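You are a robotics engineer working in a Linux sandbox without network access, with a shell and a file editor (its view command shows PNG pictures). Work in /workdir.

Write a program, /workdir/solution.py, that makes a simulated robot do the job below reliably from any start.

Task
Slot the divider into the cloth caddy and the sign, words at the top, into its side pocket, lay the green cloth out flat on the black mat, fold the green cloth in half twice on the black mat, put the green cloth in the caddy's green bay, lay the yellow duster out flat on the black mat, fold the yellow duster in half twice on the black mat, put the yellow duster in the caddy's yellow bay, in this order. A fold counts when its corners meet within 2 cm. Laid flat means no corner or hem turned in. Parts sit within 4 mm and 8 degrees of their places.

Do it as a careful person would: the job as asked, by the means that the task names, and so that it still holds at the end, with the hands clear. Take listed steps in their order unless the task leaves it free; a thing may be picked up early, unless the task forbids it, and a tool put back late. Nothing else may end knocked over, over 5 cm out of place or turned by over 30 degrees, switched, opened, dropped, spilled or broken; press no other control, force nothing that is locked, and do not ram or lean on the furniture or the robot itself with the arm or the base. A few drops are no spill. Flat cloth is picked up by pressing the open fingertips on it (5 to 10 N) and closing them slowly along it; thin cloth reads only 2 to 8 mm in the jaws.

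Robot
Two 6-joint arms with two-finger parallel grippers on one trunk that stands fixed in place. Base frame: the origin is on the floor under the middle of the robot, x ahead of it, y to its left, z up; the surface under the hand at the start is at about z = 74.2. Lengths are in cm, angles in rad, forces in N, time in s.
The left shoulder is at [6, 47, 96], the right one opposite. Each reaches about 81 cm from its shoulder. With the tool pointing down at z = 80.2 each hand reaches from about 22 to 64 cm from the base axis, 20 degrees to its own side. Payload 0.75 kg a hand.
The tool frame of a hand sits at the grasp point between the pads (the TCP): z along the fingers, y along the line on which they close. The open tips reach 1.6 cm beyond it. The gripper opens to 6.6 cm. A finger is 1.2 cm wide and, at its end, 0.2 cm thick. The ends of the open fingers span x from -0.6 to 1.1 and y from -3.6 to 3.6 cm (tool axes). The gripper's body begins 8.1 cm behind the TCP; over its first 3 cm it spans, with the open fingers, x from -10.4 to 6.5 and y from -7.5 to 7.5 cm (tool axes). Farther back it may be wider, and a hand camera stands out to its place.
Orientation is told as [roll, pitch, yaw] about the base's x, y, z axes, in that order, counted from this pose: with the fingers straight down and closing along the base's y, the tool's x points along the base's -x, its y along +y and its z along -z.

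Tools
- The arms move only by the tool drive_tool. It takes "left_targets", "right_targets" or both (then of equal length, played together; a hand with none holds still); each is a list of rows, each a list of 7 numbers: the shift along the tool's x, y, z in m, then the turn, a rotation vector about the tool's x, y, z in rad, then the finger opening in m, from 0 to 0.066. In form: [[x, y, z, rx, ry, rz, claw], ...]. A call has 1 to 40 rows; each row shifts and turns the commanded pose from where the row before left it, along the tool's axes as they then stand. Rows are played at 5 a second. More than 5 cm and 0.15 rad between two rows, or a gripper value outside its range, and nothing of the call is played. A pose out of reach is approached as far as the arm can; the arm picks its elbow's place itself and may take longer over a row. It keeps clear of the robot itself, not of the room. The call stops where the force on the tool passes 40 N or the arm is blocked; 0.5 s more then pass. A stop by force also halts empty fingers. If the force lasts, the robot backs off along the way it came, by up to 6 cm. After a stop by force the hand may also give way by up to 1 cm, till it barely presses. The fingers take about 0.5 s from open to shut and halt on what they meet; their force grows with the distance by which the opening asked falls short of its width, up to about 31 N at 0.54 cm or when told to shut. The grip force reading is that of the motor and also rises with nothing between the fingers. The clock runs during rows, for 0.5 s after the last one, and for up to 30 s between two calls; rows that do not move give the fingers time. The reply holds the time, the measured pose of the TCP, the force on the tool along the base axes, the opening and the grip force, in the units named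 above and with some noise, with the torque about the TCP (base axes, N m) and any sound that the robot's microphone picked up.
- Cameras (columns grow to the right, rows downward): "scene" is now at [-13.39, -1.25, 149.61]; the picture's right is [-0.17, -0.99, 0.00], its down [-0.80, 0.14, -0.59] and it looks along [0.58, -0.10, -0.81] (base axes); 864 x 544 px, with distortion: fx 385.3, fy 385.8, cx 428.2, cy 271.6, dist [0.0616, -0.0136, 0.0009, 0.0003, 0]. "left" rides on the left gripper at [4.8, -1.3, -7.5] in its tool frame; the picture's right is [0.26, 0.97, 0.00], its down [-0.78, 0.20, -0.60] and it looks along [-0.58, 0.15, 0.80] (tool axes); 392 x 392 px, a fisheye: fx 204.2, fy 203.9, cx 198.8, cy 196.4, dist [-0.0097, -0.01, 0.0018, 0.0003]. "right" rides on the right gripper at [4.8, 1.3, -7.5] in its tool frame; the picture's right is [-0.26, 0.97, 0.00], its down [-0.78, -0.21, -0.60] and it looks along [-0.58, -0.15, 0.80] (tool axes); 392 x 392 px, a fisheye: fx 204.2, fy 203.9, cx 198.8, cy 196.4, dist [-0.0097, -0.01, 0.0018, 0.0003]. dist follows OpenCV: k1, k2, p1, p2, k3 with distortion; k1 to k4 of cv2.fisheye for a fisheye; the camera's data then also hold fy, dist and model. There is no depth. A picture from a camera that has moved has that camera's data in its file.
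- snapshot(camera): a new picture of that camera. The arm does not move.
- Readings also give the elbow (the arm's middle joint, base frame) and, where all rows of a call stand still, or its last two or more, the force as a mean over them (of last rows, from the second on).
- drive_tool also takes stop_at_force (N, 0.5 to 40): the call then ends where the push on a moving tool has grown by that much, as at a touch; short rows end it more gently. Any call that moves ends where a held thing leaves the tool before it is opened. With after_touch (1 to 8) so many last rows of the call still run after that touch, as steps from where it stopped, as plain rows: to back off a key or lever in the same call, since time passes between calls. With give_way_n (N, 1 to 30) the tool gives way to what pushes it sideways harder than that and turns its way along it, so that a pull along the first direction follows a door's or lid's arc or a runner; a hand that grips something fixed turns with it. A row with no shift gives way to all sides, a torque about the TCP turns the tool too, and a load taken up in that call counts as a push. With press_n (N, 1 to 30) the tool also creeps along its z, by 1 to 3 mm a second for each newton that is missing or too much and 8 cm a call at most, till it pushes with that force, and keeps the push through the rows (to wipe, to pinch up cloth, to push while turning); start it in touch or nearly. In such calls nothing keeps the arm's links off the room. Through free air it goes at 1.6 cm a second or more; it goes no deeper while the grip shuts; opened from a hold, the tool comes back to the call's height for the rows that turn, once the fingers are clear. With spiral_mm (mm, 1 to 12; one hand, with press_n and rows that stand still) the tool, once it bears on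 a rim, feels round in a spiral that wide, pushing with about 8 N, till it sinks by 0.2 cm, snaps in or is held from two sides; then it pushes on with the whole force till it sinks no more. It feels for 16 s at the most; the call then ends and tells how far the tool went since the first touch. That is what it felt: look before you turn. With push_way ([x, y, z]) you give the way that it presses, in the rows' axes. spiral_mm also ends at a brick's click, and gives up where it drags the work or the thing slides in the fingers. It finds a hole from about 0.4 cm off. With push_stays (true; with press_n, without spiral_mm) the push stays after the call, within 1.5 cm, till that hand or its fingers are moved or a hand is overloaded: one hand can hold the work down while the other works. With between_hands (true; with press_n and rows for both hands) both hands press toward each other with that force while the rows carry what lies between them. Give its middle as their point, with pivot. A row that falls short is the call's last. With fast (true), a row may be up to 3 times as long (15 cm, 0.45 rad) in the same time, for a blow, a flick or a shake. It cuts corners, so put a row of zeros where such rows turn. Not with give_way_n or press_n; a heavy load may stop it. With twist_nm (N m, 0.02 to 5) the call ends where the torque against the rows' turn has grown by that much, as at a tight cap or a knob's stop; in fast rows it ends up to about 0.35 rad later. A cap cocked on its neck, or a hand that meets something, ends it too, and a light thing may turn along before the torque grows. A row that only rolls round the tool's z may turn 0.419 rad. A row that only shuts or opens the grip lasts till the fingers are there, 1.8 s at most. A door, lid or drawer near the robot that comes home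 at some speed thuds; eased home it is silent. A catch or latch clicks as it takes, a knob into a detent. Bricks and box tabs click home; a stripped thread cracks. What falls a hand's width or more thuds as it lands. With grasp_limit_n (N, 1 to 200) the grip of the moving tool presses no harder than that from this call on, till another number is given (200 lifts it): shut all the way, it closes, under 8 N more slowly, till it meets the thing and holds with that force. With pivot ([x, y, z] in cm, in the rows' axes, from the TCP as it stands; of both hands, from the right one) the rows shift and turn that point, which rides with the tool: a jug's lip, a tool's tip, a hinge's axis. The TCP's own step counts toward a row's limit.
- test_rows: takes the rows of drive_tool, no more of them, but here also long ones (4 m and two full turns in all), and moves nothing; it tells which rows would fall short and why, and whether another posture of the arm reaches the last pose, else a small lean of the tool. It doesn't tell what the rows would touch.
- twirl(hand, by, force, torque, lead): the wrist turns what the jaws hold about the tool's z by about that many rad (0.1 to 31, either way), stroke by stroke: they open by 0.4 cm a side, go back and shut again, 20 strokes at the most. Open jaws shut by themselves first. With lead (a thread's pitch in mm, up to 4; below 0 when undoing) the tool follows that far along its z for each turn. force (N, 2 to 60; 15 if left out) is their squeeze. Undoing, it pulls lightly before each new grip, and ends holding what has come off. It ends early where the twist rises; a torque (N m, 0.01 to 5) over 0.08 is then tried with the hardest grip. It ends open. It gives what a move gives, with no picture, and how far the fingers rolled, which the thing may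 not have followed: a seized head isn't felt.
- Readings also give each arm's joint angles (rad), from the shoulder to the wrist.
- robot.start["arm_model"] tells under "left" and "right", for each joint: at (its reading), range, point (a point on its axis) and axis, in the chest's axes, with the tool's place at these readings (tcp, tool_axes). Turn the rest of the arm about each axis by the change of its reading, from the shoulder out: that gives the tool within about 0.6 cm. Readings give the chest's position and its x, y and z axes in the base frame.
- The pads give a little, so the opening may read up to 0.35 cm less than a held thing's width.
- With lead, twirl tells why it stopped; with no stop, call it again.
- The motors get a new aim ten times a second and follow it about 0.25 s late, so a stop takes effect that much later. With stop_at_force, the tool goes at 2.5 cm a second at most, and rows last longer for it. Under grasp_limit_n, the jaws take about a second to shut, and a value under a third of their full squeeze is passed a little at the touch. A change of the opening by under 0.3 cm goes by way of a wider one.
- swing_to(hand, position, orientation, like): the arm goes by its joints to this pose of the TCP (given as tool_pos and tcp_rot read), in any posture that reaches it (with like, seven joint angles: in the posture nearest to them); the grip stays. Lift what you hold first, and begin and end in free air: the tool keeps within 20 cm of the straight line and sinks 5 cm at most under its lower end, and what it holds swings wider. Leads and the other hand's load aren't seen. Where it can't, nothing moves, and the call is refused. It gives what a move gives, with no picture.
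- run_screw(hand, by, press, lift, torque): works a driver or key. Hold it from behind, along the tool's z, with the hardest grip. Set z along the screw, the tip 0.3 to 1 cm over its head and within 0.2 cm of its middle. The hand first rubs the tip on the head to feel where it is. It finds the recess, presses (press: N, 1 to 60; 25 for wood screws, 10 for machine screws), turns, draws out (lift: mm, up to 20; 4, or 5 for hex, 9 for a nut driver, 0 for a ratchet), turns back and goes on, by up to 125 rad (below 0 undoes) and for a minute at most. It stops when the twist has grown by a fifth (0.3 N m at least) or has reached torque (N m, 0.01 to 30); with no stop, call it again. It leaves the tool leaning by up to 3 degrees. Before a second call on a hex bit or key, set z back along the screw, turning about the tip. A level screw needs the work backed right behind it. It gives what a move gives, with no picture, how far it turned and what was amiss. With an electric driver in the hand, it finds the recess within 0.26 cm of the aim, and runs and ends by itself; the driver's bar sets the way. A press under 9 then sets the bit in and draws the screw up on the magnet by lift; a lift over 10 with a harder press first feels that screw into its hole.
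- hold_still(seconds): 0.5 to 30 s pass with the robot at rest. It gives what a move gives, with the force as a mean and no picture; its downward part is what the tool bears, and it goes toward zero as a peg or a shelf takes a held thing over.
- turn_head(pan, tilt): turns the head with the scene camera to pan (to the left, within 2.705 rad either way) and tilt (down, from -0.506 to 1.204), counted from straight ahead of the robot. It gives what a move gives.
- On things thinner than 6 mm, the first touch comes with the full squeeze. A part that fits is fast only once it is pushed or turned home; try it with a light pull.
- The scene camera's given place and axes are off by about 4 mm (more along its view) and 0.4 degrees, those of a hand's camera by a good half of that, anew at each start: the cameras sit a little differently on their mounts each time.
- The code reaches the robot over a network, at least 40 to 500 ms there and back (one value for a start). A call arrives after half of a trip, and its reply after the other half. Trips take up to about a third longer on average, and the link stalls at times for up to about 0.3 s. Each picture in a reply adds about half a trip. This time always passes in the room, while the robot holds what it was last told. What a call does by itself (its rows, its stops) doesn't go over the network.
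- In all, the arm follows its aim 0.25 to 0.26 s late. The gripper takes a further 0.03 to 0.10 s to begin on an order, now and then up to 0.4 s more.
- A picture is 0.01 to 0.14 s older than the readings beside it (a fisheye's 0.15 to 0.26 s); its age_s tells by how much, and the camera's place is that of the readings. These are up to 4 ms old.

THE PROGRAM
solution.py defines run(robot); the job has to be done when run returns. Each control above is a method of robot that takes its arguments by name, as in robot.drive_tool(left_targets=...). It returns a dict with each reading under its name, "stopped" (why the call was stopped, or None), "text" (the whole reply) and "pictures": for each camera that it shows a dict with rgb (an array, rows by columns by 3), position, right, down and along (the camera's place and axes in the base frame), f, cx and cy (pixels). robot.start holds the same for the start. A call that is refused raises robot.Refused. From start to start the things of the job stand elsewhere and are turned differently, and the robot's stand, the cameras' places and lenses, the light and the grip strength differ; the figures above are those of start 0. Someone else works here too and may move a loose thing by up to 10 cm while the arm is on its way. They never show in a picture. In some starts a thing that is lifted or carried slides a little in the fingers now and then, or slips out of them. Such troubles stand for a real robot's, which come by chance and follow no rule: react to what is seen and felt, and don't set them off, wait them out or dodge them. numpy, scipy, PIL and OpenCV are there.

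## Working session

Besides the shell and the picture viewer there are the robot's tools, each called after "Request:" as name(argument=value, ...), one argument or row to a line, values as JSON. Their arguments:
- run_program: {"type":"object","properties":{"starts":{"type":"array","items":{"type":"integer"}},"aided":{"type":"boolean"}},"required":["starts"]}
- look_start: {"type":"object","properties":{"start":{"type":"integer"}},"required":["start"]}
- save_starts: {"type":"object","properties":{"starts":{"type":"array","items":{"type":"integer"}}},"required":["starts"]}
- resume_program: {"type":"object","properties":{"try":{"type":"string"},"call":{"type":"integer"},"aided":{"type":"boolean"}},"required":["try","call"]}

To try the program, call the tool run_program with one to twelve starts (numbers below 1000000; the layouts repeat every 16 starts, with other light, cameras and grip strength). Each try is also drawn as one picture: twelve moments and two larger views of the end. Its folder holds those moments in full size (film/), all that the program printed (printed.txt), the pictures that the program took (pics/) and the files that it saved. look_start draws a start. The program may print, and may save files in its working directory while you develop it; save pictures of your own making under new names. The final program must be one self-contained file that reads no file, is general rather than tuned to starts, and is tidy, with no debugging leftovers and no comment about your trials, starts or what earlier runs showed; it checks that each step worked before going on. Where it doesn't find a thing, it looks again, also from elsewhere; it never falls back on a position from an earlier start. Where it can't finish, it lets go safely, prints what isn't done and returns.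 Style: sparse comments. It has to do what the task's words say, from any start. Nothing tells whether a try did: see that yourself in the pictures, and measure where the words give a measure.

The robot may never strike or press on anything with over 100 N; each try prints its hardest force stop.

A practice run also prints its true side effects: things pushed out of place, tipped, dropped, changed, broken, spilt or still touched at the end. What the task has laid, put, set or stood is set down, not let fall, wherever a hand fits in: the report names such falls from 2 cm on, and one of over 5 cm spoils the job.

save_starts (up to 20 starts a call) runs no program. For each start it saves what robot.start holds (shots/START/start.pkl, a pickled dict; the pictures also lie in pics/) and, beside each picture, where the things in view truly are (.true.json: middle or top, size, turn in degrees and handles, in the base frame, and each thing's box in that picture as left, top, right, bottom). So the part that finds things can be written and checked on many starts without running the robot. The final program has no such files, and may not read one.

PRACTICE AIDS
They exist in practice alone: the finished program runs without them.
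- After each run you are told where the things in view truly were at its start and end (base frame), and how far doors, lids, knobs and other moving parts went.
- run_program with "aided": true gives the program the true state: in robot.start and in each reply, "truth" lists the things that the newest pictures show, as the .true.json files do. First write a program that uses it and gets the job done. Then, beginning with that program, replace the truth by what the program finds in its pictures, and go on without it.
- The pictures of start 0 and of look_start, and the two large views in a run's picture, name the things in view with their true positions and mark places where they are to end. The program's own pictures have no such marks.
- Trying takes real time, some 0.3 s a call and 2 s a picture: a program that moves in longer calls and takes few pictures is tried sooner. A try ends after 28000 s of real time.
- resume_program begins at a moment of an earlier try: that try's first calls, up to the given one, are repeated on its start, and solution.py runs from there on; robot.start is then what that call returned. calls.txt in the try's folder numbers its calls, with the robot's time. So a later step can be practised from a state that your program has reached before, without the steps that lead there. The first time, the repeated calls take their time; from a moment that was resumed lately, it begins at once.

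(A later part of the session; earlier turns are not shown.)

```bash
cd /workdir; cat src/b_edges.py src/d_world.py
```

```text
TABLE, DARK, WHITE, GREEN, YELLOW, RED = (1 << k for k in range(6))
ANY = 255
TABLE_COLOUR = np.array([117.0, 143.0, 175.0])


def table_colour(rgb):
    r, g, b = np.moveaxis(cv2.blur(rgb, (5, 5))[::3, ::3].astype(float) + 1, -1, 0)
    blue, share = np.log(b / r), (g - r) / np.maximum(b - r, 1)
    likely = (blue > 0.2) & (blue < 0.8) & (share > 0.25) & (share < 0.75) & (g > 75) & (b < 252)
    if likely.sum() < 400:
        return None
    likely &= blue > np.percentile(blue[likely], 85) - 0.12
    return np.array([np.median(c[likely]) for c in (r, g, b)])


def classify(rgb, table):
    """Bit mask of colour classes, after balancing the picture on the table's blue."""
    smooth = cv2.GaussianBlur(rgb.astype(np.float32), (0, 0), 0.6) * (TABLE_COLOUR / table).astype(np.float32)
    r, g, b = np.moveaxis(np.log(smooth + 6), -1, 0)
    light = smooth.mean(-1)
    green = (g - r > 0.2) & (g - b > 0.13)
    yellow = (r - b > 0.42) & (g - b > 0.33) & (r - g > -0.06) & (r - g < 0.42) & (light > 30)
    red = (np.minimum(r - g, r - b) > np.where(light > 105, 0.24, 0.5)) & (light > 25) & ~yellow
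    blue = (b - r > 0.22) & (b > g) & (light > 70)
    plain = ~(green | yellow | red | blue)
    out = np.zeros(light.shape, np.uint8)
    for bit, where in ((TABLE, blue), (GREEN, green), (YELLOW, yellow), (RED, red),
                       (DARK, plain & (light <= 100)), (WHITE, plain & (light > 100))):
        out[where] = bit
    return out


class Edges:
    """Points along model edges, with the colour classes expected on their two sides."""

    FIELDS = ("points", "along", "outward", "inner", "outer", "weight")

    def __init__(self, *parts):
        for field in self.FIELDS:
            setattr(self, field, np.concatenate([getattr(p, field) for p in parts]) if parts else None)

    @staticmethod
    def line(a, b, outward, inner, outer, step=1.0, weight=1.0):
        a, b = np.asarray(a, float), np.asarray(b, float)
        n = max(2, int(norm(b - a) / step))
        e = Edges()
        e.points = a + np.linspace(0, 1, n + 2)[1:-1, None] * (b - a)
        e.along, e.outward = np.tile(unit(b - a), (n, 1)), np.tile(unit(outward), (n, 1))
        e.inner, e.outer, e.weight = np.full(n, inner, np.uint8), np.full(n, outer, np.uint8), np.full(n, weight)
        return e

    @staticmethod
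    def rectangle(centre, size, inner, outer, step=1.0, weight=1.0):
        half = np.array([size[0], size[1], 0]) / 2
        parts = []
        for axis in (0, 1):
            side, out = np.eye(3)[1 - axis] * half, np.eye(3)[axis]
            for sign in (-1, 1):
                middle = np.asarray(centre) + sign * out * half
                parts.append(Edges.line(middle - side, middle + side, sign * out, inner, outer, step, weight))
        return Edges(*parts)

    @staticmethod
    def silhouette(centre, size, eye, inner, outer, step=1.0, weight=1.0, foot=1.0):
        """Outline of a box as seen from eye; foot weighs its bottom edges."""
        half, parts, e = np.asarray(size) / 2, [], np.eye(3)
        eye = np.asarray(eye) - centre
        for i, j, k in ((0, 1, 2), (0, 2, 1), (1, 2, 0)):
            for si in (-1, 1):
                for sj in (-1, 1):
                    if (si * eye[i] > half[i]) != (sj * eye[j] > half[j]):
                        middle = centre + si * half[i] * e[i] + sj * half[j] * e[j]
                        parts.append(Edges.line(middle - half[k] * e[k], middle + half[k] * e[k], middle - centre, inner,
                                                outer, step, weight * (foot if j == 2 and sj < 0 else 1.0)))
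        return Edges(*parts)

    def moved(self, pos, axes):
        e = Edges(self)
        e.points, e.along, e.outward = self.points @ axes.T + pos, self.along @ axes.T, self.outward @ axes.T
        return e


def find_edges(view, edges, project, reach):
    """Searches across each model edge; gives the pixels found, the edge normals and which were found."""
    pixels = project(edges.points)
    along = unit(project(edges.points + 0.05 * edges.along) - pixels)
    normal = np.stack([-along[:, 1], along[:, 0]], 1)
    normal *= np.where(((project(edges.points + 0.05 * edges.outward) - pixels) * normal).sum(1) < 0, -1, 1)[:, None]
    offsets = np.arange(-reach - 3, reach + 4)
    grid = (pixels[:, None] + offsets[:, None] * normal[:, None]).astype(np.float32)
    classes = cv2.remap(view.classes, grid, None, cv2.INTER_NEAREST, borderMode=cv2.BORDER_CONSTANT)
    inner, outer = (classes & edges.inner[:, None]) > 0, (classes & edges.outer[:, None]) > 0
    n = 2 * reach + 1
    score = sum(inner[:, k:k + n].astype(float) for k in (0, 1, 2)) + sum(outer[:, k:k + n] for k in (4, 5, 6))
    score = np.where(inner[:, 1:1 + n] & outer[:, 5:5 + n], score, 0) - np.abs(offsets[3:-3]) / (reach + 1.0)
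    rough = pixels + offsets[3:-3][score.argmax(1)][:, None] * normal
    fine = np.arange(-2.5, 2.6, 0.5)
    colour = view.rgb.astype(np.float32)
    for _ in range(2):
        grid = rough[:, None] + fine[:, None] * normal[:, None]
        profile = sum(sample(colour, grid + k * along[:, None]) for k in (-1, 0, 1)) / 3
        a, b = profile[:, :2].mean(1), profile[:, -2:].mean(1)
        contrast = np.maximum(((a - b) ** 2).sum(1), 1e-6)
        share = np.clip(((profile - b[:, None]) * (a - b)[:, None]).sum(2) / contrast[:, None], 0, 1)
        rough = rough + ((share - 0.5).sum(1) * 0.5)[:, None] * normal
    return rough, normal, (score.max(1) >= 4) & (contrast > 25 ** 2)


def fit_edges(view, model, projector, x, spread, reaches):
    """Fits parameters x so that model(x), drawn by projector(x), lies on the picture's edges."""
    x, prior, spread = np.array(x, float), np.array(x, float), np.asarray(spread, float)
    for reach in reaches:
        edges = model(x)
        pixels, normal, found = find_edges(view, edges, projector(x), reach)
        points, pixels, normal, weight = edges.points[found], pixels[found], normal[found], edges.weight[found]
        if len(points) < 6:
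            return x, 0, np.diag(spread ** 2)

        def misfit(p):
            return ((projector(p)(points) - pixels) * normal).sum(1)

        for scale in np.maximum(reach * np.array([0.6, 0.35, 0.2, 0.15]), 0.5):
            r = misfit(x)
            jac = np.stack([(misfit(x + 1e-4 * d) - r) / 1e-4 for d in np.eye(len(x))], 1)
            w = weight / (1 + (r / scale) ** 2) ** 2 / (2.0 + 2 * scale) ** 2
            information = jac.T @ (jac * w[:, None]) + np.diag(spread ** -2)
            x = x - np.linalg.solve(information, jac.T @ (w * r) + (x - prior) / spread ** 2)
    return x, int((np.abs(misfit(x)) < 1.2).sum()), np.linalg.inv(information)


MAT_SIZE = (39.0, 37.0)
TRAY_SIZE = (37.64, 18.64, 4.0)
TRAY_FLOOR = 0.2
BAY_OFFSET = {GREEN: -9.6, YELLOW: 9.62}
LABEL_SIZE = (3.96, 10.97)
POCKET, POCKET_SIZE = np.array([0, -10.31, 1.4]), (5.76, 2.0, 2.8)
FINGER = ((1.9, -0.9, 0.9, 0.5), (-2.5, -1.3, 1.5, 2.6), (-3.5, -1.5, 2.3, 4.5), (-6, -2.2, 2.3, 5), (-9, -2.5, 2.0, 5))


class Trouble(Exception):
    pass


def blobs(mask, least):
    """Connected regions of at least so many pixels, largest first."""
    count, labels, stats, _ = cv2.connectedComponentsWithStats(mask.astype(np.uint8), connectivity=4)
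    order = 1 + np.argsort(-stats[1:, cv2.CC_STAT_AREA])
    return [labels == k for k in order[:12] if stats[k, cv2.CC_STAT_AREA] >= least]


def disc(radius):
    return cv2.getStructuringElement(cv2.MORPH_ELLIPSE, (2 * int(radius) + 1,) * 2)


def morph(mask, operation, radius):
    return cv2.morphologyEx(mask.astype(np.uint8), operation, disc(radius)) > 0


def finger_mask(view, tool, width):
    mask = np.zeros(view.rgb.shape[:2], np.uint8)
    for side in (-1, 1):
        rings = np.array([[[x, side * (width / 2 + y), z] for x, y in ((x0, -0.15), (x1, -0.15), (x1, y1), (x0, y1))]
                          for z, x0, x1, y1 in FINGER])
        for a, b in zip(rings, rings[1:]):
            for t in np.arange(4) / 4:
                corners = np.vstack([a + (b - a) * t, a + (b - a) * (t + 0.25)])
                cv2.fillConvexPoly(mask, cv2.convexHull(view.project(tool @ corners).astype(np.int32)), 1)
    rows, columns = np.indices(mask.shape)
    return (mask > 0) | (np.hypot(columns - view.centre[0], rows - view.centre[1]) > view.focal[0]) | (
        rows > view.centre[1] + 0.75 * view.focal[1])


class Plan:
    """A top-down grid over the table."""

    def __init__(self, low, high, step):
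        self.low, self.step = np.array(low, float), step
        self.xy = np.stack(np.meshgrid(*(np.arange(a, b, step) for a, b in zip(low, high)), indexing="ij"), -1)

    def classes(self, view, z):
        pixels = view.project(at(self.xy, z)).astype(np.float32)
        return cv2.remap(view.classes, pixels, None, cv2.INTER_NEAREST, borderMode=cv2.BORDER_CONSTANT)

    def cell(self, xy):
        return (np.asarray(xy)[..., :2] - self.low) / self.step

    def value(self, grid, xy, outside=0.0):
        return sample(grid.astype(np.float32), self.cell(xy)[..., ::-1], outside)

    def fill(self, polygon):
        mask = np.zeros(self.xy.shape[:2], np.uint8)
        cv2.fillPoly(mask, [np.round(self.cell(polygon)[:, ::-1] * 8).astype(np.int32)], 1, shift=3)
        return mask > 0

    def distance(self, mask):
        return cv2.distanceTransform((~mask).astype(np.uint8), cv2.DIST_L2, 5) * self.step


def rectangle(pose, size, margin=0.0):
    return (pose @ at(np.array([[-1, -1], [1, -1], [1, 1], [-1, 1]]) * (np.array(size[:2]) / 2 + margin), 0.0))[:, :2]


def box_distance(points, pose, size):
    beyond = np.abs(pose.inverse() @ points) - np.asarray(size) / 2
    return float((np.linalg.norm(np.maximum(beyond, 0), axis=-1) + np.minimum(beyond.max(-1), 0)).min())


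def planar(pose, x):
    return pose.twisted(np.r_[x[0], x[1], 0, 0, 0, x[2]])


def mat_edges():
    return Edges.rectangle(np.zeros(3), MAT_SIZE, DARK, TABLE, 0.7)


def caddy_edges(eye):
    labels = [Edges.rectangle([x, 0, 0.26], LABEL_SIZE, colour, WHITE, 0.5) for colour, x in BAY_OFFSET.items()]
    return Edges(Edges.silhouette(np.array([0, 0, 1.82]), TRAY_SIZE, eye, WHITE, TABLE | DARK, 0.6, foot=0.05),
                 Edges.silhouette(POCKET, POCKET_SIZE, eye, WHITE, TABLE, 0.4, foot=0.05), *labels)


class World:
    """Cameras and the things that stay: table, mat and caddy."""

    def __init__(self, rig):
        self.rig, self.robot = rig, rig.robot
        self.plan = Plan((12, -85), (92, 85), 0.25)
        self.balance = {}
        self.head_error = np.zeros(6)
        self.mat = self.caddy = self.table = None
        self.fitted = []

    def view(self, camera):
        view = View(self.robot.snapshot(camera=camera)["pictures"][camera])
        colour = table_colour(view.rgb)
        self.balance[camera] = self.balance.get(camera, TABLE_COLOUR) if colour is None else colour
        view.balance = self.balance[camera]
        view.classes = classify(view.rgb, view.balance)
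        return view

    def overview(self):
        view = self.view("scene")
        view.pos, view.axes = view.pos + self.head_error[:3], turn(self.head_error[3:]) @ view.axes
        return view

    def landmarks(self, eye):
        parts = [(mat_edges(), self.mat), (caddy_edges(self.caddy.inverse() @ eye), self.caddy)]
        parts += [(plate.edges(self.caddy @ plate.seat, eye, 0.6), self.caddy @ plate.seat) for plate in self.fitted]
        return Edges(*(edges.moved(pose.pos, pose.axes) for edges, pose in parts))

    def caddy_gap(self, points):
        """Clearance of points from the caddy's walls and its pocket."""
        x, y, z = TRAY_SIZE
        walls = [((0, k * (y / 2 - 0.3)), (x, 0.6, z)) for k in (-1, 1)] + [((k * (x / 2 - 0.3), 0), (0.6, y, z)) for k in (-1, 1)]
        gaps = [box_distance(points, self.caddy @ level(xy, 1.8, 0.0), size) for xy, size in walls]
        return min(gaps + [box_distance(points, self.caddy @ Pose(POCKET), POCKET_SIZE)])

    def survey(self):
        for pan, tilt in ((0.0, 0.9), (0.0, 1.05), (0.3, 0.85), (-0.3, 0.85)):
            self.rig.note(self.robot.turn_head(pan=pan, tilt=tilt))
            if self.find_fixtures(self.view("scene")):
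                return
        raise Trouble("the mat and the caddy were not found")

    def find_fixtures(self, view):
        plan = self.plan
        classes = plan.classes(view, SURFACE)
        blue = blobs(morph(classes == TABLE, cv2.MORPH_OPEN, 2), 1500)
        if not blue:
            return False
        top = cv2.boxPoints(cv2.minAreaRect(plan.xy[np.any(blue, 0)].astype(np.float32)))
        self.table = plan.fill(top)
        dark = blobs(morph(morph(self.table & (classes == DARK), cv2.MORPH_CLOSE, 2), cv2.MORPH_OPEN, 4), 9000)
        caddy = self.spot_caddy(view)
        if not dark or caddy is None:
            return False
        centre, _, degrees = cv2.minAreaRect(plan.xy[dark[0]].astype(np.float32))
        mat = level(centre, SURFACE, caddy.yaw + wrap(np.radians(degrees) - caddy.yaw, np.pi / 2))
        x, fitted, _ = fit_edges(view, lambda x: mat_edges(), lambda x: lambda p: view.project(planar(mat, x) @ p),
                                 np.zeros(3), [1, 1, 0.05], (8, 4, 2))
        mat, own = planar(mat, x), (mat_edges(), caddy_edges(caddy.inverse() @ view.pos))

        def projector(x):
            # the caddy's points are told from the mat's by their height
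            return lambda p: view.project(np.where(p[:, 2:] < -50, planar(mat, x[6:9]) @ (p + 100 * UP), planar(caddy, x[9:]) @ p),
                                          view.pos + x[:3], turn(x[3:6]) @ view.axes)

        both = Edges(own[0].moved(-100 * UP, np.eye(3)), own[1])
        x, fitted, _ = fit_edges(view, lambda x: both, projector, np.zeros(12),
                                 np.r_[[0.8] * 3, [0.012] * 3, [3, 3, 0.1] * 2], (4, 3, 2, 2))
        self.head_error, self.mat, self.caddy = x[:6], planar(mat, x[6:9]), planar(caddy, x[9:])
        return fitted > 0.5 * len(both.points)

    def spot_caddy(self, view):
        plan = self.plan
        white = blobs(morph(self.table & (plan.classes(view, SURFACE + 2) == WHITE), cv2.MORPH_OPEN, 1), 3000)
        classes = plan.classes(view, SURFACE + TRAY_FLOOR)
        for region in white:
            inside = plan.fill(cv2.convexHull(plan.xy[region].astype(np.float32))[:, 0])
            labels = [blobs(inside & (classes == colour), 200) for colour in (GREEN, YELLOW)]
            if all(labels):
                green, yellow = (plan.xy[found[0]].mean(0) for found in labels)
                return level((green + yellow) / 2, SURFACE, angle_of(yellow - green))
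        return None

    def track_caddy(self, view):
        """Follows the caddy in an overview, in case it was moved."""
        edges = caddy_edges(self.caddy.inverse() @ view.pos)
        best = None
        for guess in (self.caddy, self.spot_caddy(view)):
            if guess is not None:
                x, fitted, _ = fit_edges(view, lambda x: edges, lambda x: lambda p: view.project(planar(guess, x) @ p),
                                         np.zeros(3), [2, 2, 0.1], (8, 4, 2, 2))
                if best is None or fitted > best[0] + 10:
                    best = fitted, planar(guess, x)
        change = self.caddy.twist_to(best[1])
        if best[0] > 70 and (norm(change[:3]) > 0.25 or abs(change[5]) > 0.012):
            self.caddy = best[1]

    def close_up(self, arm, rough=False, learn=True):
        """A picture from a hand, placed by the mat and the caddy where they show."""
        view = self.view(arm.name)
        view.unmasked = view.classes.copy()
        view.classes[finger_mask(view, arm.read, arm.width)] = 0
        mount = arm.read.inverse() @ Pose(view.pos, view.axes)
        basis = arm.error_basis(arm.read)
        expected = basis @ arm.offsets

        def camera(x):
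            return arm.read.twisted(x) @ mount

        def projector(x):
            lens = camera(x)
            return lambda p: view.project(p, lens.pos, lens.axes)

        edges = self.landmarks(camera(expected).pos)
        spread, reaches = ([1.5] * 3 + [0.12] * 3, (32, 20, 12, 6, 3, 2, 2)) if rough else ([1.0] * 3 + [0.04] * 3, (9, 5, 3, 2, 2))
        x, view.fitted, covariance = fit_edges(view, lambda x: edges, projector, expected, spread, reaches)
        view.surprise = x - expected
        plausible = rough or (norm(view.surprise[:3]) < 1.0 and norm(view.surprise[3:]) < 0.05)
        if view.fitted < (90 if rough else 40) or not plausible:
            x, view.fitted = expected, 0
        elif learn and view.fitted >= 90:
            arm.learn(x, covariance / 12)
        lens = camera(x)
        view.pos, view.axes = lens.pos, lens.axes
        view.tool = arm.pose.twisted(x - basis @ arm.offsets)
        return view

    def calibrate(self):
        rig, mat = self.rig, self.mat.pos
        for arm in rig.arms:
            inward = -arm.side * np.pi / 2
            stations = [(mat[0] - 12, 12, 21, 0.6, 0.15), (mat[0] - 12, 13, 14, 1.0, 0.0), (mat[0] + 4, 19, 15, 0.9, 0.3),
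                        (mat[0] - 9, 6, 15, 0.55, 0.4), (mat[0] - 10, 16, 16, 0.15, 0.0)]
            seen = 0
            for x, aside, height, facing, lean in stations:
                pose = Pose([x, mat[1] + arm.side * aside, SURFACE + height], hand_axes(facing * inward, lean), OPEN)
                while not arm.reaches(pose, slack=0.5):
                    pose = pose.shifted(unit(at(arm.shoulder - pose.pos, 0.0)))
                rig.move({arm: pose}, rest=1)
                seen += self.close_up(arm, rough=seen < 3).fitted > 0
            rig.park(arm)
            if seen < 2:
                raise Trouble(f"the {arm.name} hand's camera did not find the mat")
```

```bash
cd /workdir; cat src/e_plates.py
```

```text
class Plate:
    """A rigid slab; its frame is centred, with x along its width, y through it and z up."""

    def __init__(self, name, size, colour, seat, mouth, holds, bite):
        self.name, self.size, self.colour = name, np.array(size), colour
        self.seat, self.mouth, self.holds, self.bite = seat, mouth, holds, bite
        self.corners = np.array([[x, y, z] for x in (-1, 1) for y in (-1, 1) for z in (-1, 1)]) * self.size / 2
        self.pose = None

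    def edges(self, pose, eye, step=0.4):
        return Edges.silhouette(np.zeros(3), self.size, pose.inverse() @ eye, self.colour, ANY ^ self.colour, step)

    def distance(self, points, pose=None):
        return box_distance(points, self.pose if pose is None else pose, self.size)

    def outline(self, view, pose):
        mask = np.zeros(view.classes.shape, np.uint8)
        pixels = view.project(pose @ self.edges(pose, view.pos, 0.6).points)
        cv2.fillConvexPoly(mask, cv2.convexHull(np.round(np.clip(pixels, -2000, 2000) * 8).astype(np.int32)), 1, shift=3)
        return mask > 0

    def refine(self, view, pose, freedom, spread, reaches):
        """Fits the outline with the pose free to move by the twists in freedom."""
        def placed(x):
            return pose.twisted(x @ freedom)

        x, fitted, _ = fit_edges(view, lambda x: self.edges(placed(x), view.pos),
                                 lambda x: lambda p: view.project(placed(x) @ p), np.zeros(len(spread)), spread, reaches)
        return placed(x), fitted

    def match(self, view, pose, mask, known):
        drawn = self.outline(view, pose) & known
        return (drawn & mask).sum() / max((drawn | mask).sum(), 1)


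def holding_at(pose, held):
    """Tool pose that puts a held thing at pose."""
    return (pose @ held.inverse()).opened(0.0)


ON_TABLE = np.eye(6)[[0, 1, 5]]
STANDING, ON_SIDE, LYING = np.eye(3), turn([0, np.pi / 2, 0]), turn([np.pi / 2, 0, 0])


class Fitter:
    """Puts the divider and the sign in their places."""

    def __init__(self, world):
        self.world, self.rig = world, world.rig
        self.divider = Plate("divider", (17.8, 1.2, 5.0), RED, level((0, 0), 2.7, np.pi / 2), 3.8, (-3.2, -4.2, -5.2), 0.7)
        self.sign = Plate("sign", (5.0, 1.2, 7.0), WHITE, level((0, -10.32), 3.7, 0.0), 2.8, (0.0, -0.8), 0.2)
        self.plates = (self.divider, self.sign)

    def find(self, plate, view):
        """The plate at rest on the table, or None."""
        world = self.world
        mask = view.classes == plate.colour
        if plate.colour == WHITE:
            tray = world.caddy @ Pose([0, -1, 1.8])
            mask &= ~Plate("caddy", np.add(TRAY_SIZE, (1.5, 3.5, 0.5)), WHITE, None, 0, (), 0).outline(view, tray)
            mask = morph(morph(mask, cv2.MORPH_OPEN, 1), cv2.MORPH_CLOSE, 2)
        hiding = RED | GREEN | YELLOW if plate.colour == WHITE else WHITE | GREEN | YELLOW
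        best = 0.55, None
        for blob in blobs(mask, 40):
            middle = view.on_plane(np.argwhere(blob)[:, ::-1].mean(0), SURFACE + 2.5)
            if world.plan.value(world.table, middle) < 0.5 or blob.sum() > 150 * (view.focal[0] / norm(middle - view.pos)) ** 2:
                continue
            if plate.colour == RED:
                blob = mask & (ndi.distance_transform_edt(~blob) < 7 * view.focal[0] / norm(middle - view.pos))
            known = blob | ((view.classes > 0) & ((view.classes & hiding) == 0))
            pixels = np.argwhere(blob)[:, ::-1]
            for rest in (STANDING, LYING, ON_SIDE)[:3 if plate is self.sign else 2]:
                z = SURFACE + np.abs(rest[2] @ plate.size) / 2
                spots = view.on_plane(pixels[::max(1, len(pixels) // 300)], z)
                centre = cv2.minAreaRect(spots[:, :2].astype(np.float32))[0]
                guesses = [Pose(at(centre, z), turn(UP * yaw) @ rest) for yaw in np.arange(0, np.pi, np.pi / 18)]
                if plate.pose is not None and abs(abs(plate.pose.axes[2] @ rest[2]) - 1) < 0.01:
                    guesses.append(plate.pose)
                guesses.sort(key=lambda g: -plate.match(view, g, blob, known))
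                for guess in guesses[:3]:
                    pose, _ = plate.refine(view, guess, ON_TABLE, [3, 3, 0.3], (12, 6, 3, 2))
                    score = plate.match(view, pose, blob, known) + 0.03 * (rest is STANDING)
                    if score > best[0]:
                        best = score, pose
        return best[1]

    def look(self):
        view = self.world.overview()
        self.world.track_caddy(view)
        for plate in self.plates:
            plate.pose = self.seated(plate, view) or self.find(plate, view)
        self.cloths = self.world.plan.classes(view, SURFACE + 1) & (GREEN | YELLOW) > 0
        self.cloths &= ~self.world.plan.fill(rectangle(self.world.caddy, TRAY_SIZE, 2))

    def seated(self, plate, view):
        """The plate's pose if it stands at or just above its seat."""
        seat = self.world.caddy @ plate.seat
        for rise in (0.0, 1.5, 3.0):
            pose, _ = plate.refine(view, seat.raised(rise), np.eye(6), [0.15, 0.15, 2, 0.1, 0.1, 0.02], (5, 3, 2))
            drawn = view.classes[plate.outline(view, pose)]
            drawn = drawn[drawn > 0]
            if len(drawn) > 40 and pose.pos[2] > seat.pos[2] - 0.6 and (drawn == TABLE).mean() < 0.12 and (
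                    drawn == plate.colour).mean() > (0.5 if plate is self.sign else 0.75):
                return pose
        return None

    def clearance(self, arm, pose, plate):
        points = pose @ arm.body(pose.grip)
        gaps = [other.distance(points) for other in self.plates if other is not plate and other.pose is not None]
        return min(gaps + [self.world.caddy_gap(points)])

    def grasps(self, arm, plate, pose):
        """Ways of taking a standing plate by its top edge, the best first."""
        found = []
        top = pose.pos[2] + np.abs(pose.axes[2] @ plate.size) / 2
        for yaw in angle_of(left_of(pose.axes[:, 1])) + np.array([0, np.pi]):
            outward = np.sign(left_of(heading(yaw)) @ heading(arm.bearing(pose.pos)))
            for hold, lean, cant in product(plate.holds, np.arange(0, 0.65, 0.1), (0, 0.1, 0.2, 0.3, 0.4)):
                axes = hand_axes(yaw, lean, cant * outward)
                grasp = Pose(at(pose.pos[:2] + hold * heading(yaw), top - plate.bite), axes, 3.6)
                if arm.reaches(grasp, slack=0.4) and arm.reaches(grasp.raised(5), slack=0.1):
                    gap = min(self.clearance(arm, grasp.raised(z), plate) for z in (0, 2, 4))
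                    if gap > 0.3 and (arm is self.rig.left or self.seat_for(plate, self.gripped(grasp, pose))):
                        cost = lean + 3 * cant + 0.15 * abs(hold) + 0.3 * abs(arm.roll(grasp)) + max(1.5 - gap, 0)
                        found.append((cost, grasp))
        return [grasp for _, grasp in sorted(found, key=lambda f: f[0])]

    @staticmethod
    def gripped(tool, pose):
        """The plate's pose in the hand once the pads have squared it up."""
        held = tool.inverse() @ pose
        square = turn(np.cross(held.axes[:, 1], [0, np.sign(held.axes[1, 1]), 0]))
        return Pose(square @ held.pos * [1, 0, 1], square @ held.axes)

    @staticmethod
    def faced(arm, held, pose, rise):
        """Pose, or pose with the other face to the front, if the hand can lower the plate there; else None."""
        options = []
        for half in (0, np.pi):
            turned = pose @ level((0, 0), 0.0, half)
            tool = turned @ held.inverse()
            if arm.reaches(tool, tool.raised(rise), slack=0.5):
                options.append((abs(arm.roll(tool)), turned))
        return min(options, key=lambda o: o[0])[1] if options else None

    def seat_for(self, plate, held):
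        return self.faced(self.rig.right, held, self.world.caddy @ plate.seat, plate.mouth + 3)

    def approach(self, arm, pose):
        here = arm.goal
        height = max(pose.pos[2], SURFACE + 14)
        path = [pose]
        if norm((here.pos - pose.pos)[:2]) > 4:
            over = pose.raised(height - pose.pos[2])
            while not arm.reaches(over) and norm(over.pos - pose.pos) < 20:
                over = over.shifted(unit(at(arm.shoulder - pose.pos, 0.0)))
            path = [here.raised(max(height - here.pos[2], 0))] * int(here.pos[2] < height - 1) + [over, pose]
        self.rig.move({arm: path})

    def pick(self, arm, plate):
        """Takes the plate and lifts it a little; gives its pose in the hand, or None."""
        rig = self.rig
        for _ in range(3):
            grasps = self.grasps(arm, plate, plate.pose)
            if not grasps:
                return None
            self.approach(arm, grasps[0].raised(5))
            rig.settle(arm)
            view = self.world.close_up(arm)
            expected, plate.pose = plate.pose, self.seated(plate, view) or self.find(plate, view)
            if plate.pose is None or abs(plate.pose.axes[2, 1]) > 0.5:
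                return None
            if norm(plate.pose.pos - expected.pos) < 1.0 and abs(plate.pose.axes[:, 1] @ expected.axes[:, 1]) > 0.99:
                break
        grasps = self.grasps(arm, plate, plate.pose)
        if not grasps:
            return None
        grasp = grasps[0].twisted(view.tool.twist_to(arm.pose))
        rig.move({arm: [grasp.raised(4), grasp]}, 8)
        rig.settle(arm, within=0.15)
        rig.grip({arm: 1.9})
        rig.grip({arm: 0.0}, 4, rest=2)
        if not self.holding(arm):
            rig.grip({arm: 3.6})
            rig.move({arm: arm.goal.raised(5)})
            return None
        held = self.gripped(arm.pose, plate.pose)
        rig.move({arm: arm.goal.raised(1.5)}, 6)
        return self.in_hand(arm, plate, held)[0]

    def holding(self, arm):
        return 0.6 < arm.width < 1.6

    def in_hand(self, arm, plate, held):
        """The plate's pose in the hand as the hand's camera shows it, and that picture."""
        if not self.holding(arm):
            return None, None
        view = self.world.close_up(arm, learn=False)
        if plate.colour == RED:
            view.classes = view.unmasked
        freedom = np.kron(np.eye(2), view.tool.axes.T)
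        pose = view.tool @ held
        freedom[3:, :3] = np.cross(view.tool.axes.T, pose.pos - view.tool.pos)
        fits = [plate.refine(view, pose, freedom, [1.5, 0.3, 1.5, 0.03, 0.3, 0.03], reaches)
                for reaches in ((6, 3, 2, 2), (24, 16, 8, 4, 2, 2))]
        pose = fits[int(fits[1][1] > fits[0][1] + 3)][0]
        return view.tool.inverse() @ pose, view

    def carry(self, arm, plate, held, target):
        """Lifts the plate over what is in its way and brings it above target."""
        here = arm.goal
        bottom = lambda tool: (tool @ held @ plate.corners)[:, 2].min()
        height = SURFACE + (8.2 if plate is self.divider else 6.5)
        up = here.raised(max(height - bottom(here), 0))
        while not arm.reaches(up) and norm(up.pos - here.pos) < 14:
            up = up.shifted(0.5 * unit(at(arm.shoulder - here.pos, 0.0)))
        return self.rig.move({arm: [up, target.raised(max(height - bottom(target), 0)), target]}, (10, 15, 8))

    def insert(self, plate, held):
        """Gives the plate's pose in the hand if it is still there."""
        rig, arm, world = self.rig, self.rig.right, self.world
        seat, depth = self.seat_for(plate, held), plate.mouth - TRAY_FLOOR
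        if seat is None:
            return held
        in_caddy, aside = world.caddy.inverse() @ seat, Pose([0, -5 * (plate is self.sign), depth + 2.2])
        self.carry(arm, plate, held, holding_at(world.caddy @ aside @ in_caddy, held))
        for attempt in range(4):
            before = world.caddy
            world.track_caddy(world.overview())
            if world.caddy is not before:
                P('   caddy moved',before.twist_to(world.caddy))
                rig.move({arm: holding_at(world.caddy @ aside @ in_caddy, held)}, 8)
            seat, (held, view) = world.caddy @ in_caddy, self.in_hand(arm, plate, held)
            if held is None or not arm.reaches(*(holding_at(seat.raised(z), held) for z in (0, depth + 1.6))):
                return held
            target = holding_at(seat, held).twisted(view.tool.twist_to(arm.pose))
            rig.move({arm: [target.raised(depth + 1.6), target.raised(depth + 0.7)]}, (6, 3))
            rig.settle(arm, within=0.08, angle=0.007, rounds=6, weights=(1, 1, 0.2))
            if not self.holding(arm):
                return None
            P('   miss',arm.pose.twist_to(target.raised(depth+.7))*[1,1,1,57,57,57],view.fitted)
            rig.move({arm: target.raised(depth - 1.2)}, 2.5, stop_at_force=7)
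            P('   down',arm.pose.twist_to(target)*[1,1,1,57,57,57],depth,bool(rig.reply['stopped']),arm.force)
            if attempt > 1 and arm.pose.pos[2] - target.pos[2] > depth - 0.7:
                rig.press({arm: [arm.aim] * 4}, 5, spiral_mm=3)
            if attempt < 2 or 0.15 < arm.pose.pos[2] - target.pos[2] < depth - 0.7:
                rig.press({arm: [arm.aim] * 14}, 7)
                P('   press',arm.pose.twist_to(target)*[1,1,1,57,57,57],arm.force)
            held, view = self.in_hand(arm, plate, held)
            if held is None:
                return None
            P('   SEAT',(view.tool @ held).twist_to(seat)*[1,1,1,57,57,57],view.fitted)
            if self.misplaced(plate, view.tool @ held, seat) < 0.8:
                rig.grip({arm: 2.4}, 4)
                rig.move({arm: arm.goal.raised(7)}, 10)
                return None
            rise = target.pos[2] + depth + 2.2 - arm.goal.pos[2]
            rig.move({arm: [arm.goal.raised(rise), holding_at(world.caddy @ aside @ in_caddy, held)]}, 6)
        return self.in_hand(arm, plate, held)[0]

    @staticmethod
    def misplaced(plate, pose, seat):
        """How far the worst corner of the plate stands above its place."""
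        return (pose @ plate.corners)[:, 2].max() - (seat @ plate.corners)[:, 2].max()

    def stand_on_mat(self, arm, plate, held):
        """Stands the plate where the right hand can take it."""
        rig, world = self.rig, self.world
        free, places = world.plan.distance(self.cloths), []
        for x, y, yaw in product(np.arange(-13, 8, 2.5), np.arange(-9, 10, 3.0), np.radians([70, 90, 110])):
            place = self.faced(arm, held, world.mat @ level((x, y), plate.size[2] / 2, yaw), 6)
            if place is not None:
                line = place @ np.outer(np.linspace(-0.5, 0.5, 9), [plate.size[0], 0, 0])
                gaps = [p.distance(line) for p in self.plates if p is not plate and p.pose is not None]
                gap = min(gaps + [world.plan.value(free, line).min(),
                                  2 * self.clearance(arm, holding_at(place, held).opened(3.6), plate)])
                if gap > 2:
                    places.append((norm(place.pos - rig.right.shoulder) + 2 * max(6 - gap, 0), place))
        places = [place for _, place in sorted(places, key=lambda p: p[0])]
        place = next((p for p in places if self.grasps(rig.right, plate, p)), places[0] if places else plate.pose)
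        self.carry(arm, plate, held, holding_at(place.raised(2), held))
        held = self.in_hand(arm, plate, held)[0]
        if held is not None:
            self.set_down(arm, holding_at(place, held))

    def set_down(self, arm, tool):
        rig = self.rig
        rig.move({arm: tool.raised(1.2)}, 6)
        rig.settle(arm)
        rig.move({arm: tool.raised(-0.7)}, 2.5, stop_at_force=6)
        rig.grip({arm: 3.2}, 3)
        rig.move({arm: arm.goal.raised(5)}, 8)

    def place(self, plate):
        rig = self.rig
        for _ in range(6):
            self.look()
            P(plate.name, None if plate.pose is None else (plate.pose.pos, np.degrees(plate.pose.yaw), plate.pose.axes[2]))
            if plate.pose is None:
                continue
            seat = self.world.caddy @ plate.seat
            if norm(plate.pose.pos - seat.pos) < 0.5 and self.misplaced(plate, plate.pose, seat) < 0.8:
                self.world.fitted = [self.divider]
                return
            arm = rig.right if self.grasps(rig.right, plate, plate.pose) else rig.left
            held = self.pick(arm, plate)
            if held is not None and arm is rig.right:
                held = self.insert(plate, held)
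            if held is not None:
                self.stand_on_mat(arm, plate, held)
            rig.park()
        raise Trouble(f"the {plate.name} is not in its place")
```

```bash
cd /workdir; cat src/f_outline.py src/g_hands.py
```

```text
class Corner:
    """A convex point of an outline, with the directions of the edges that leave it."""

    def __init__(self, outline, index):
        self.index = index
        lines, bend = [], 0.0
        for way in (1, -1):
            points = outline.stretch(index + 3 * way, index + 15 * way)
            middle = points.mean(0)
            _, spread, axes = np.linalg.svd(points - middle)
            lines.append((middle, axes[0] * np.sign(axes[0] @ (points[-1] - points[0]))))
            bend += spread[1] / np.sqrt(len(points))
        (a, self.ahead), (b, self.behind) = lines
        self.angle = float(np.arccos(np.clip(self.ahead @ self.behind, -1, 1)))
        self.xy = outline.points[index]
        meet = a + self.ahead * np.linalg.lstsq(np.c_[self.ahead, -self.behind], b - a, rcond=None)[0][0]
        blunt = norm(meet - self.xy)
        if blunt < 0.8:
            self.xy = meet
        self.inward = unit(self.ahead + self.behind)
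        self.quality = float(np.exp(-((self.angle - np.pi / 2) / 0.4) ** 2 - (blunt / 0.9) ** 2 - (bend / 0.25) ** 2))
        self.sharpness = float(np.clip((2.2 - outline.wedge(index)) / 0.8, 0, 1))


class Outline:
    """A cloth seen from above; its points run anticlockwise, a grid step apart."""

    def __init__(self, plan, mask):
        self.plan, self.mask = plan, mask
        self.area = mask.sum() * plan.step ** 2
        self.centre = plan.xy[mask].mean(0)
        self.field = plan.distance(~mask) - plan.distance(mask)
        rim = max(cv2.findContours(mask.astype(np.uint8), cv2.RETR_EXTERNAL, cv2.CHAIN_APPROX_NONE)[0], key=len)
        points = ndi.gaussian_filter1d(plan.low + rim[:, 0, ::-1] * plan.step, 1.0, axis=0, mode="wrap")
        if cv2.contourArea(points.astype(np.float32), True) < 0:
            points = points[::-1]
        points = np.vstack([points, points[:1]])
        way = np.r_[0, np.cumsum(np.linalg.norm(np.diff(points, axis=0), axis=1))]
        self.points = np.stack([np.interp(np.arange(0, way[-1], plan.step), way, p) for p in points.T], 1)
        into, onward = self.points - np.roll(self.points, 8, 0), np.roll(self.points, -8, 0) - self.points
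        turning = wrap(np.arctan2(onward[:, 1], onward[:, 0]) - np.arctan2(into[:, 1], into[:, 0]))
        peaks = (turning == ndi.maximum_filter1d(turning, 15, mode="wrap")) & (turning > 0.45)
        self.corners = [Corner(self, int(k)) for k in np.flatnonzero(peaks)]

    def stretch(self, first, last):
        way = 1 if last >= first else -1
        return self.points[np.arange(first, last + way, way) % len(self.points)]

    def wedge(self, index):
        a, tip, b = self.points[(index + np.array([-8, 0, 8])) % len(self.points)]
        return float(np.arccos(np.clip(unit(a - tip) @ unit(b - tip), -1, 1)))

    def corner_near(self, xy, within=3.0):
        near = [c for c in self.corners if norm(c.xy - xy) < within]
        return min(near, key=lambda c: norm(c.xy - xy) - 2 * c.sharpness, default=None)

    def between(self, a, b):
        return self.stretch(a.index, a.index + (b.index - a.index) % len(self.points))

    def inside(self, xy):
        """Distance from the rim, negative outside."""
        return self.plan.value(self.field, xy, -9.0)

    def rim(self, xy, inward):
        """Where a line coming inward past xy first meets the cloth."""
        line = xy + np.outer(np.arange(-3.5, 4, 0.1), inward)
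        depth = self.inside(line)
        enters = np.flatnonzero((depth[:-1] <= 0) & (depth[1:] > 0))
        return line[enters[0]] + 0.05 * inward if len(enters) else None


def cloth_share(view, colour):
    """For each pixel, how much of it the cloth covers; NaN where the fingers hide the view."""
    rgb = view.rgb.astype(np.float32) * (TABLE_COLOUR / view.balance).astype(np.float32)
    rough = view.classes == colour
    core, rest = morph(rough, cv2.MORPH_ERODE, 1), ~morph(rough, cv2.MORPH_DILATE, 1) & (view.classes > 0)

    def nearby(where):
        weight = cv2.GaussianBlur(where.astype(np.float32), (0, 0), 1.5)[..., None]
        return cv2.GaussianBlur(rgb * where[..., None], (0, 0), 1.5) / np.maximum(weight, 1e-4), weight[..., 0] > 0.01

    (cloth, has_cloth), (ground, has_ground) = nearby(core), nearby(rest)
    share = ((rgb - ground) * (cloth - ground)).sum(-1) / np.maximum(((cloth - ground) ** 2).sum(-1), 1)
    share = np.where(has_cloth & has_ground & ~core & ~rest, np.clip(share, 0, 1), rough)
    return np.where(view.classes > 0, share, np.nan).astype(np.float32)


BITE = 2.7
PINCH_OPENING = 4.5
HOVER = 5.0


class Pinch:
    """One fingertip on the cloth, bite inside the point rim of its edge, and the other beside that edge."""

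    def __init__(self, arm, rim, inward, along, bite, pose, cost):
        self.arm, self.rim, self.inward, self.along, self.pose, self.cost = arm, rim, inward, along, pose, cost
        self.spot = rim + bite * inward
        self.body = pose @ arm.body(pose.grip)


def gap(a, b):
    return float(np.sqrt(((a[:, None] - b[None]) ** 2).sum(-1).min()))


class Hands:
    """Seeing, pinching and letting go of cloth."""

    def __init__(self, world):
        self.world, self.rig = world, world.rig
        self.held, self.missed = {}, []

    def seen(self, view, colour, plan, z=SURFACE + 0.15):
        return sample(cloth_share(view, colour), view.project(at(plan.xy, z)), np.nan)

    def outline(self, colour, z=SURFACE + 0.15):
        """The cloth outside the caddy, or None."""
        world, plan = self.world, self.world.plan
        view = world.overview()
        mask = (self.seen(view, colour, plan, z) > 0.45) & ~plan.fill(rectangle(world.caddy, TRAY_SIZE))
        for blob in blobs(morph(mask, cv2.MORPH_CLOSE, 1), 900):
            if world.table[blob].mean() > 0.5:
                return Outline(plan, ndi.binary_fill_holes(blob))
        return None

    def room(self, points):
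        """Clearance of a hand from the caddy, from what stands in it and from the wall."""
        world = self.world
        tray = box_distance(points, world.caddy @ Pose([0, 0, 1.8]), TRAY_SIZE)
        fitted = box_distance(points, world.caddy @ Pose([0, -1, 3.6]), (5.5, 20.5, 7.6))
        return min(tray, fitted, world.mat.pos[0] + 30 - points[:, 0].max())

    def pinches(self, arm, outline, point, along, inward, offsets=(1.5, 2.2, 3.0, 4.0, 5.0), skews=(0, 0.2, -0.2, 0.4, -0.4),
                bite=BITE, opening=PINCH_OPENING, step=0.0):
        """Ways of pinching the edge that leaves point in the direction along, the best first."""
        found = []
        for skew in skews:
            across = heading(angle_of(inward) + skew)
            for offset in offsets:
                rim = outline.rim(point + offset * along, across)
                if rim is not None and outline.inside(rim + bite * across) > 1.0:
                    break
            else:
                continue
            tip = at(rim + (bite - opening / 2) * across, SURFACE + step / 2)
            for flip in (0, np.pi):
                yaw, count = angle_of(along) + skew + flip, 0
                for lean in (0.1, 0.0, 0.2, -0.1, 0.3, -0.2, 0.4, -0.3, 0.5, -0.4, 0.6, -0.5):
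                    pose = tips_at(tip, hand_axes(yaw, lean, step / opening * (left_of(heading(yaw)) @ across)), opening)
                    if count < 4 and arm.reaches(pose.raised(-0.7), pose, slack=0.4) and arm.reaches(pose.raised(HOVER + 1)):
                        cost = abs(lean - 0.05) + 2 * abs(skew) + 0.3 * abs(offset - offsets[0]) + 0.1 * flip + 0.1 * abs(arm.roll(pose))
                        cost += sum(norm(rim - spot) < 3 for spot in self.missed)
                        pinch = Pinch(arm, rim, across, heading(yaw - flip), bite, pose, cost)
                        if self.room(pinch.body) > 0.8:
                            found.append(pinch)
                            count += 1
        other = self.rig.other(arm)
        if other in self.held:
            body = other.goal @ other.body(0.0)
            found = [p for p in found if gap(p.body, body) > 3.5]
        return sorted(found, key=lambda p: p.cost)

    def at_corner(self, arm, outline, corner, ahead, **options):
        along = corner.ahead if ahead else corner.behind
        return self.pinches(arm, outline, corner.xy, along, left_of(along) * (1 if ahead else -1), **options)

    @staticmethod
    def together(first, second):
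        pairs = sorted(product(first[:12], second[:12]), key=lambda p: p[0].cost + p[1].cost)
        return next((list(p) for p in pairs if gap(p[0].body, p[1].body) > 3.0), None)

    def hover(self, poses, height=SURFACE + 12):
        """Brings hands to poses by a way above the things on the table."""
        paths = {}
        for arm, pose in poses.items():
            here = arm.goal
            far = norm((here.pos - pose.pos)[:2]) > 3 or abs(wrap(here.facing - pose.facing)) > 0.5
            ends = [p.raised(far * max(height - p.tip[2], 0)) for p in (here.opened(arm.aim.grip), pose)]
            paths[arm] = [p if arm.reaches(p) else arm.reaching(p.tip, p.facing, grip=p.grip) for p in ends] + [pose]
        self.rig.move(paths, 24, rest=1)

    def locate(self, arm, outline, colour, point):
        """How far the hand's picture puts the outline near point from where it is expected; None if it is not there."""
        view = self.world.close_up(arm, learn=False)
        own = view.tool.twist_to(arm.pose)[:2]
        patch = Plan(point - 5.5, point + 5.5, 0.25)
        share = self.seen(view, colour, patch)
        known = np.isfinite(share) & (np.linalg.norm(patch.xy - point, axis=-1) < 5.5)
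        if known.sum() < 200:
            return own
        shifts = np.array(list(product(np.arange(-2.4, 2.5, 0.15), repeat=2)))
        expected = np.clip(0.5 + 3 * outline.inside(patch.xy[known] - shifts[:, None]), 0, 1)
        misfit = np.abs(expected - share[known]).mean(1) + 0.008 * (shifts ** 2).sum(1)
        shift = shifts[misfit.argmin()]
        P('   locate',arm.name,shift,own,view.fitted,round(misfit.min(),3),known.sum()); DBG_aim(view,point,outline,shift)
        return shift + own if misfit.min() < 0.2 and norm(shift) < 2.0 else None

    def take(self, pinches, outline, colour):
        """Makes the pinches; True if all of them hold."""
        rig, arms = self.rig, [p.arm for p in pinches]
        self.hover({p.arm: p.pose.raised(HOVER) for p in pinches})
        for p in pinches:
            shift = self.locate(p.arm, outline, colour, p.rim)
            if shift is None:
                self.missed.append(p.rim)
                return False
            p.pose = p.pose.shifted(at(shift, 0.0))
        rig.move({p.arm: p.pose.raised(1.3) for p in pinches}, 10, rest=1)
        rig.settle(*arms, within=0.15, rounds=2, weights=(1, 1, 0.4))
        rig.move({p.arm: p.pose.raised(-0.4) for p in pinches}, 4)
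        for p in pinches:
            p.miss = (p.arm.pose.tip - p.pose.tip)[:2]
            p.spot = p.spot + p.miss
        self.close(arms)
        for p in pinches:
            P('   pinched',p.arm.name,p.arm.width,'at',p.rim,'miss',p.miss,p.arm.pose.tip-p.pose.tip,p.arm.force,ROBOT[0].time)
            self.held[p.arm] = p
        rig.move({arm: arm.pose.raised(2.5, 0.0) for arm in arms}, 8)
        self.missed = [] if self.still_held() else self.missed + [p.rim for p in pinches if p.arm not in self.held]
        return not self.missed

    def close(self, arms, force=6):
        rows = {}
        for arm in arms:
            grips = np.r_[[arm.aim.grip] * 2, np.linspace(arm.aim.grip, 0, 10)[1:], 0, 0]
            rows[arm] = [arm.aim.shifted(arm.aim.axes[:, 0] * 0.012 * (k % 2), g) for k, g in enumerate(grips)]
        self.rig.press(rows, force)

    def still_held(self):
        lost = [arm for arm in self.held if arm.width < 0.06]
        for arm in lost:
            del self.held[arm]
        return not lost

    def let_go(self, *arms):
        """Lowers the fingertips to the surface, opens them and lifts them away."""
        rig = self.rig
        if arms:
            rig.move({arm: arm.goal.raised(SURFACE + 0.5 - arm.goal.tip[2]) for arm in arms}, 8)
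            rig.move({arm: [arm.goal.raised(0.1, 4.5), arm.goal.raised(6, 4.5)] for arm in arms}, 10, grip_speed=5)
        for arm in arms:
            self.held.pop(arm, None)

    def stand_by(self):
        """Takes the free hands out of the head's view of the mat."""
        poses = {}
        for arm in self.rig.arms:
            pose = tips_at(np.array([self.world.mat.pos[0] - 11, arm.side * 36, SURFACE + 19]), hand_axes(-arm.side * 1.0), PINCH_OPENING)
            if arm not in self.held and norm(arm.goal.pos - pose.pos) > 3:
                poses[arm] = pose
        if poses:
            self.hover(poses)
```

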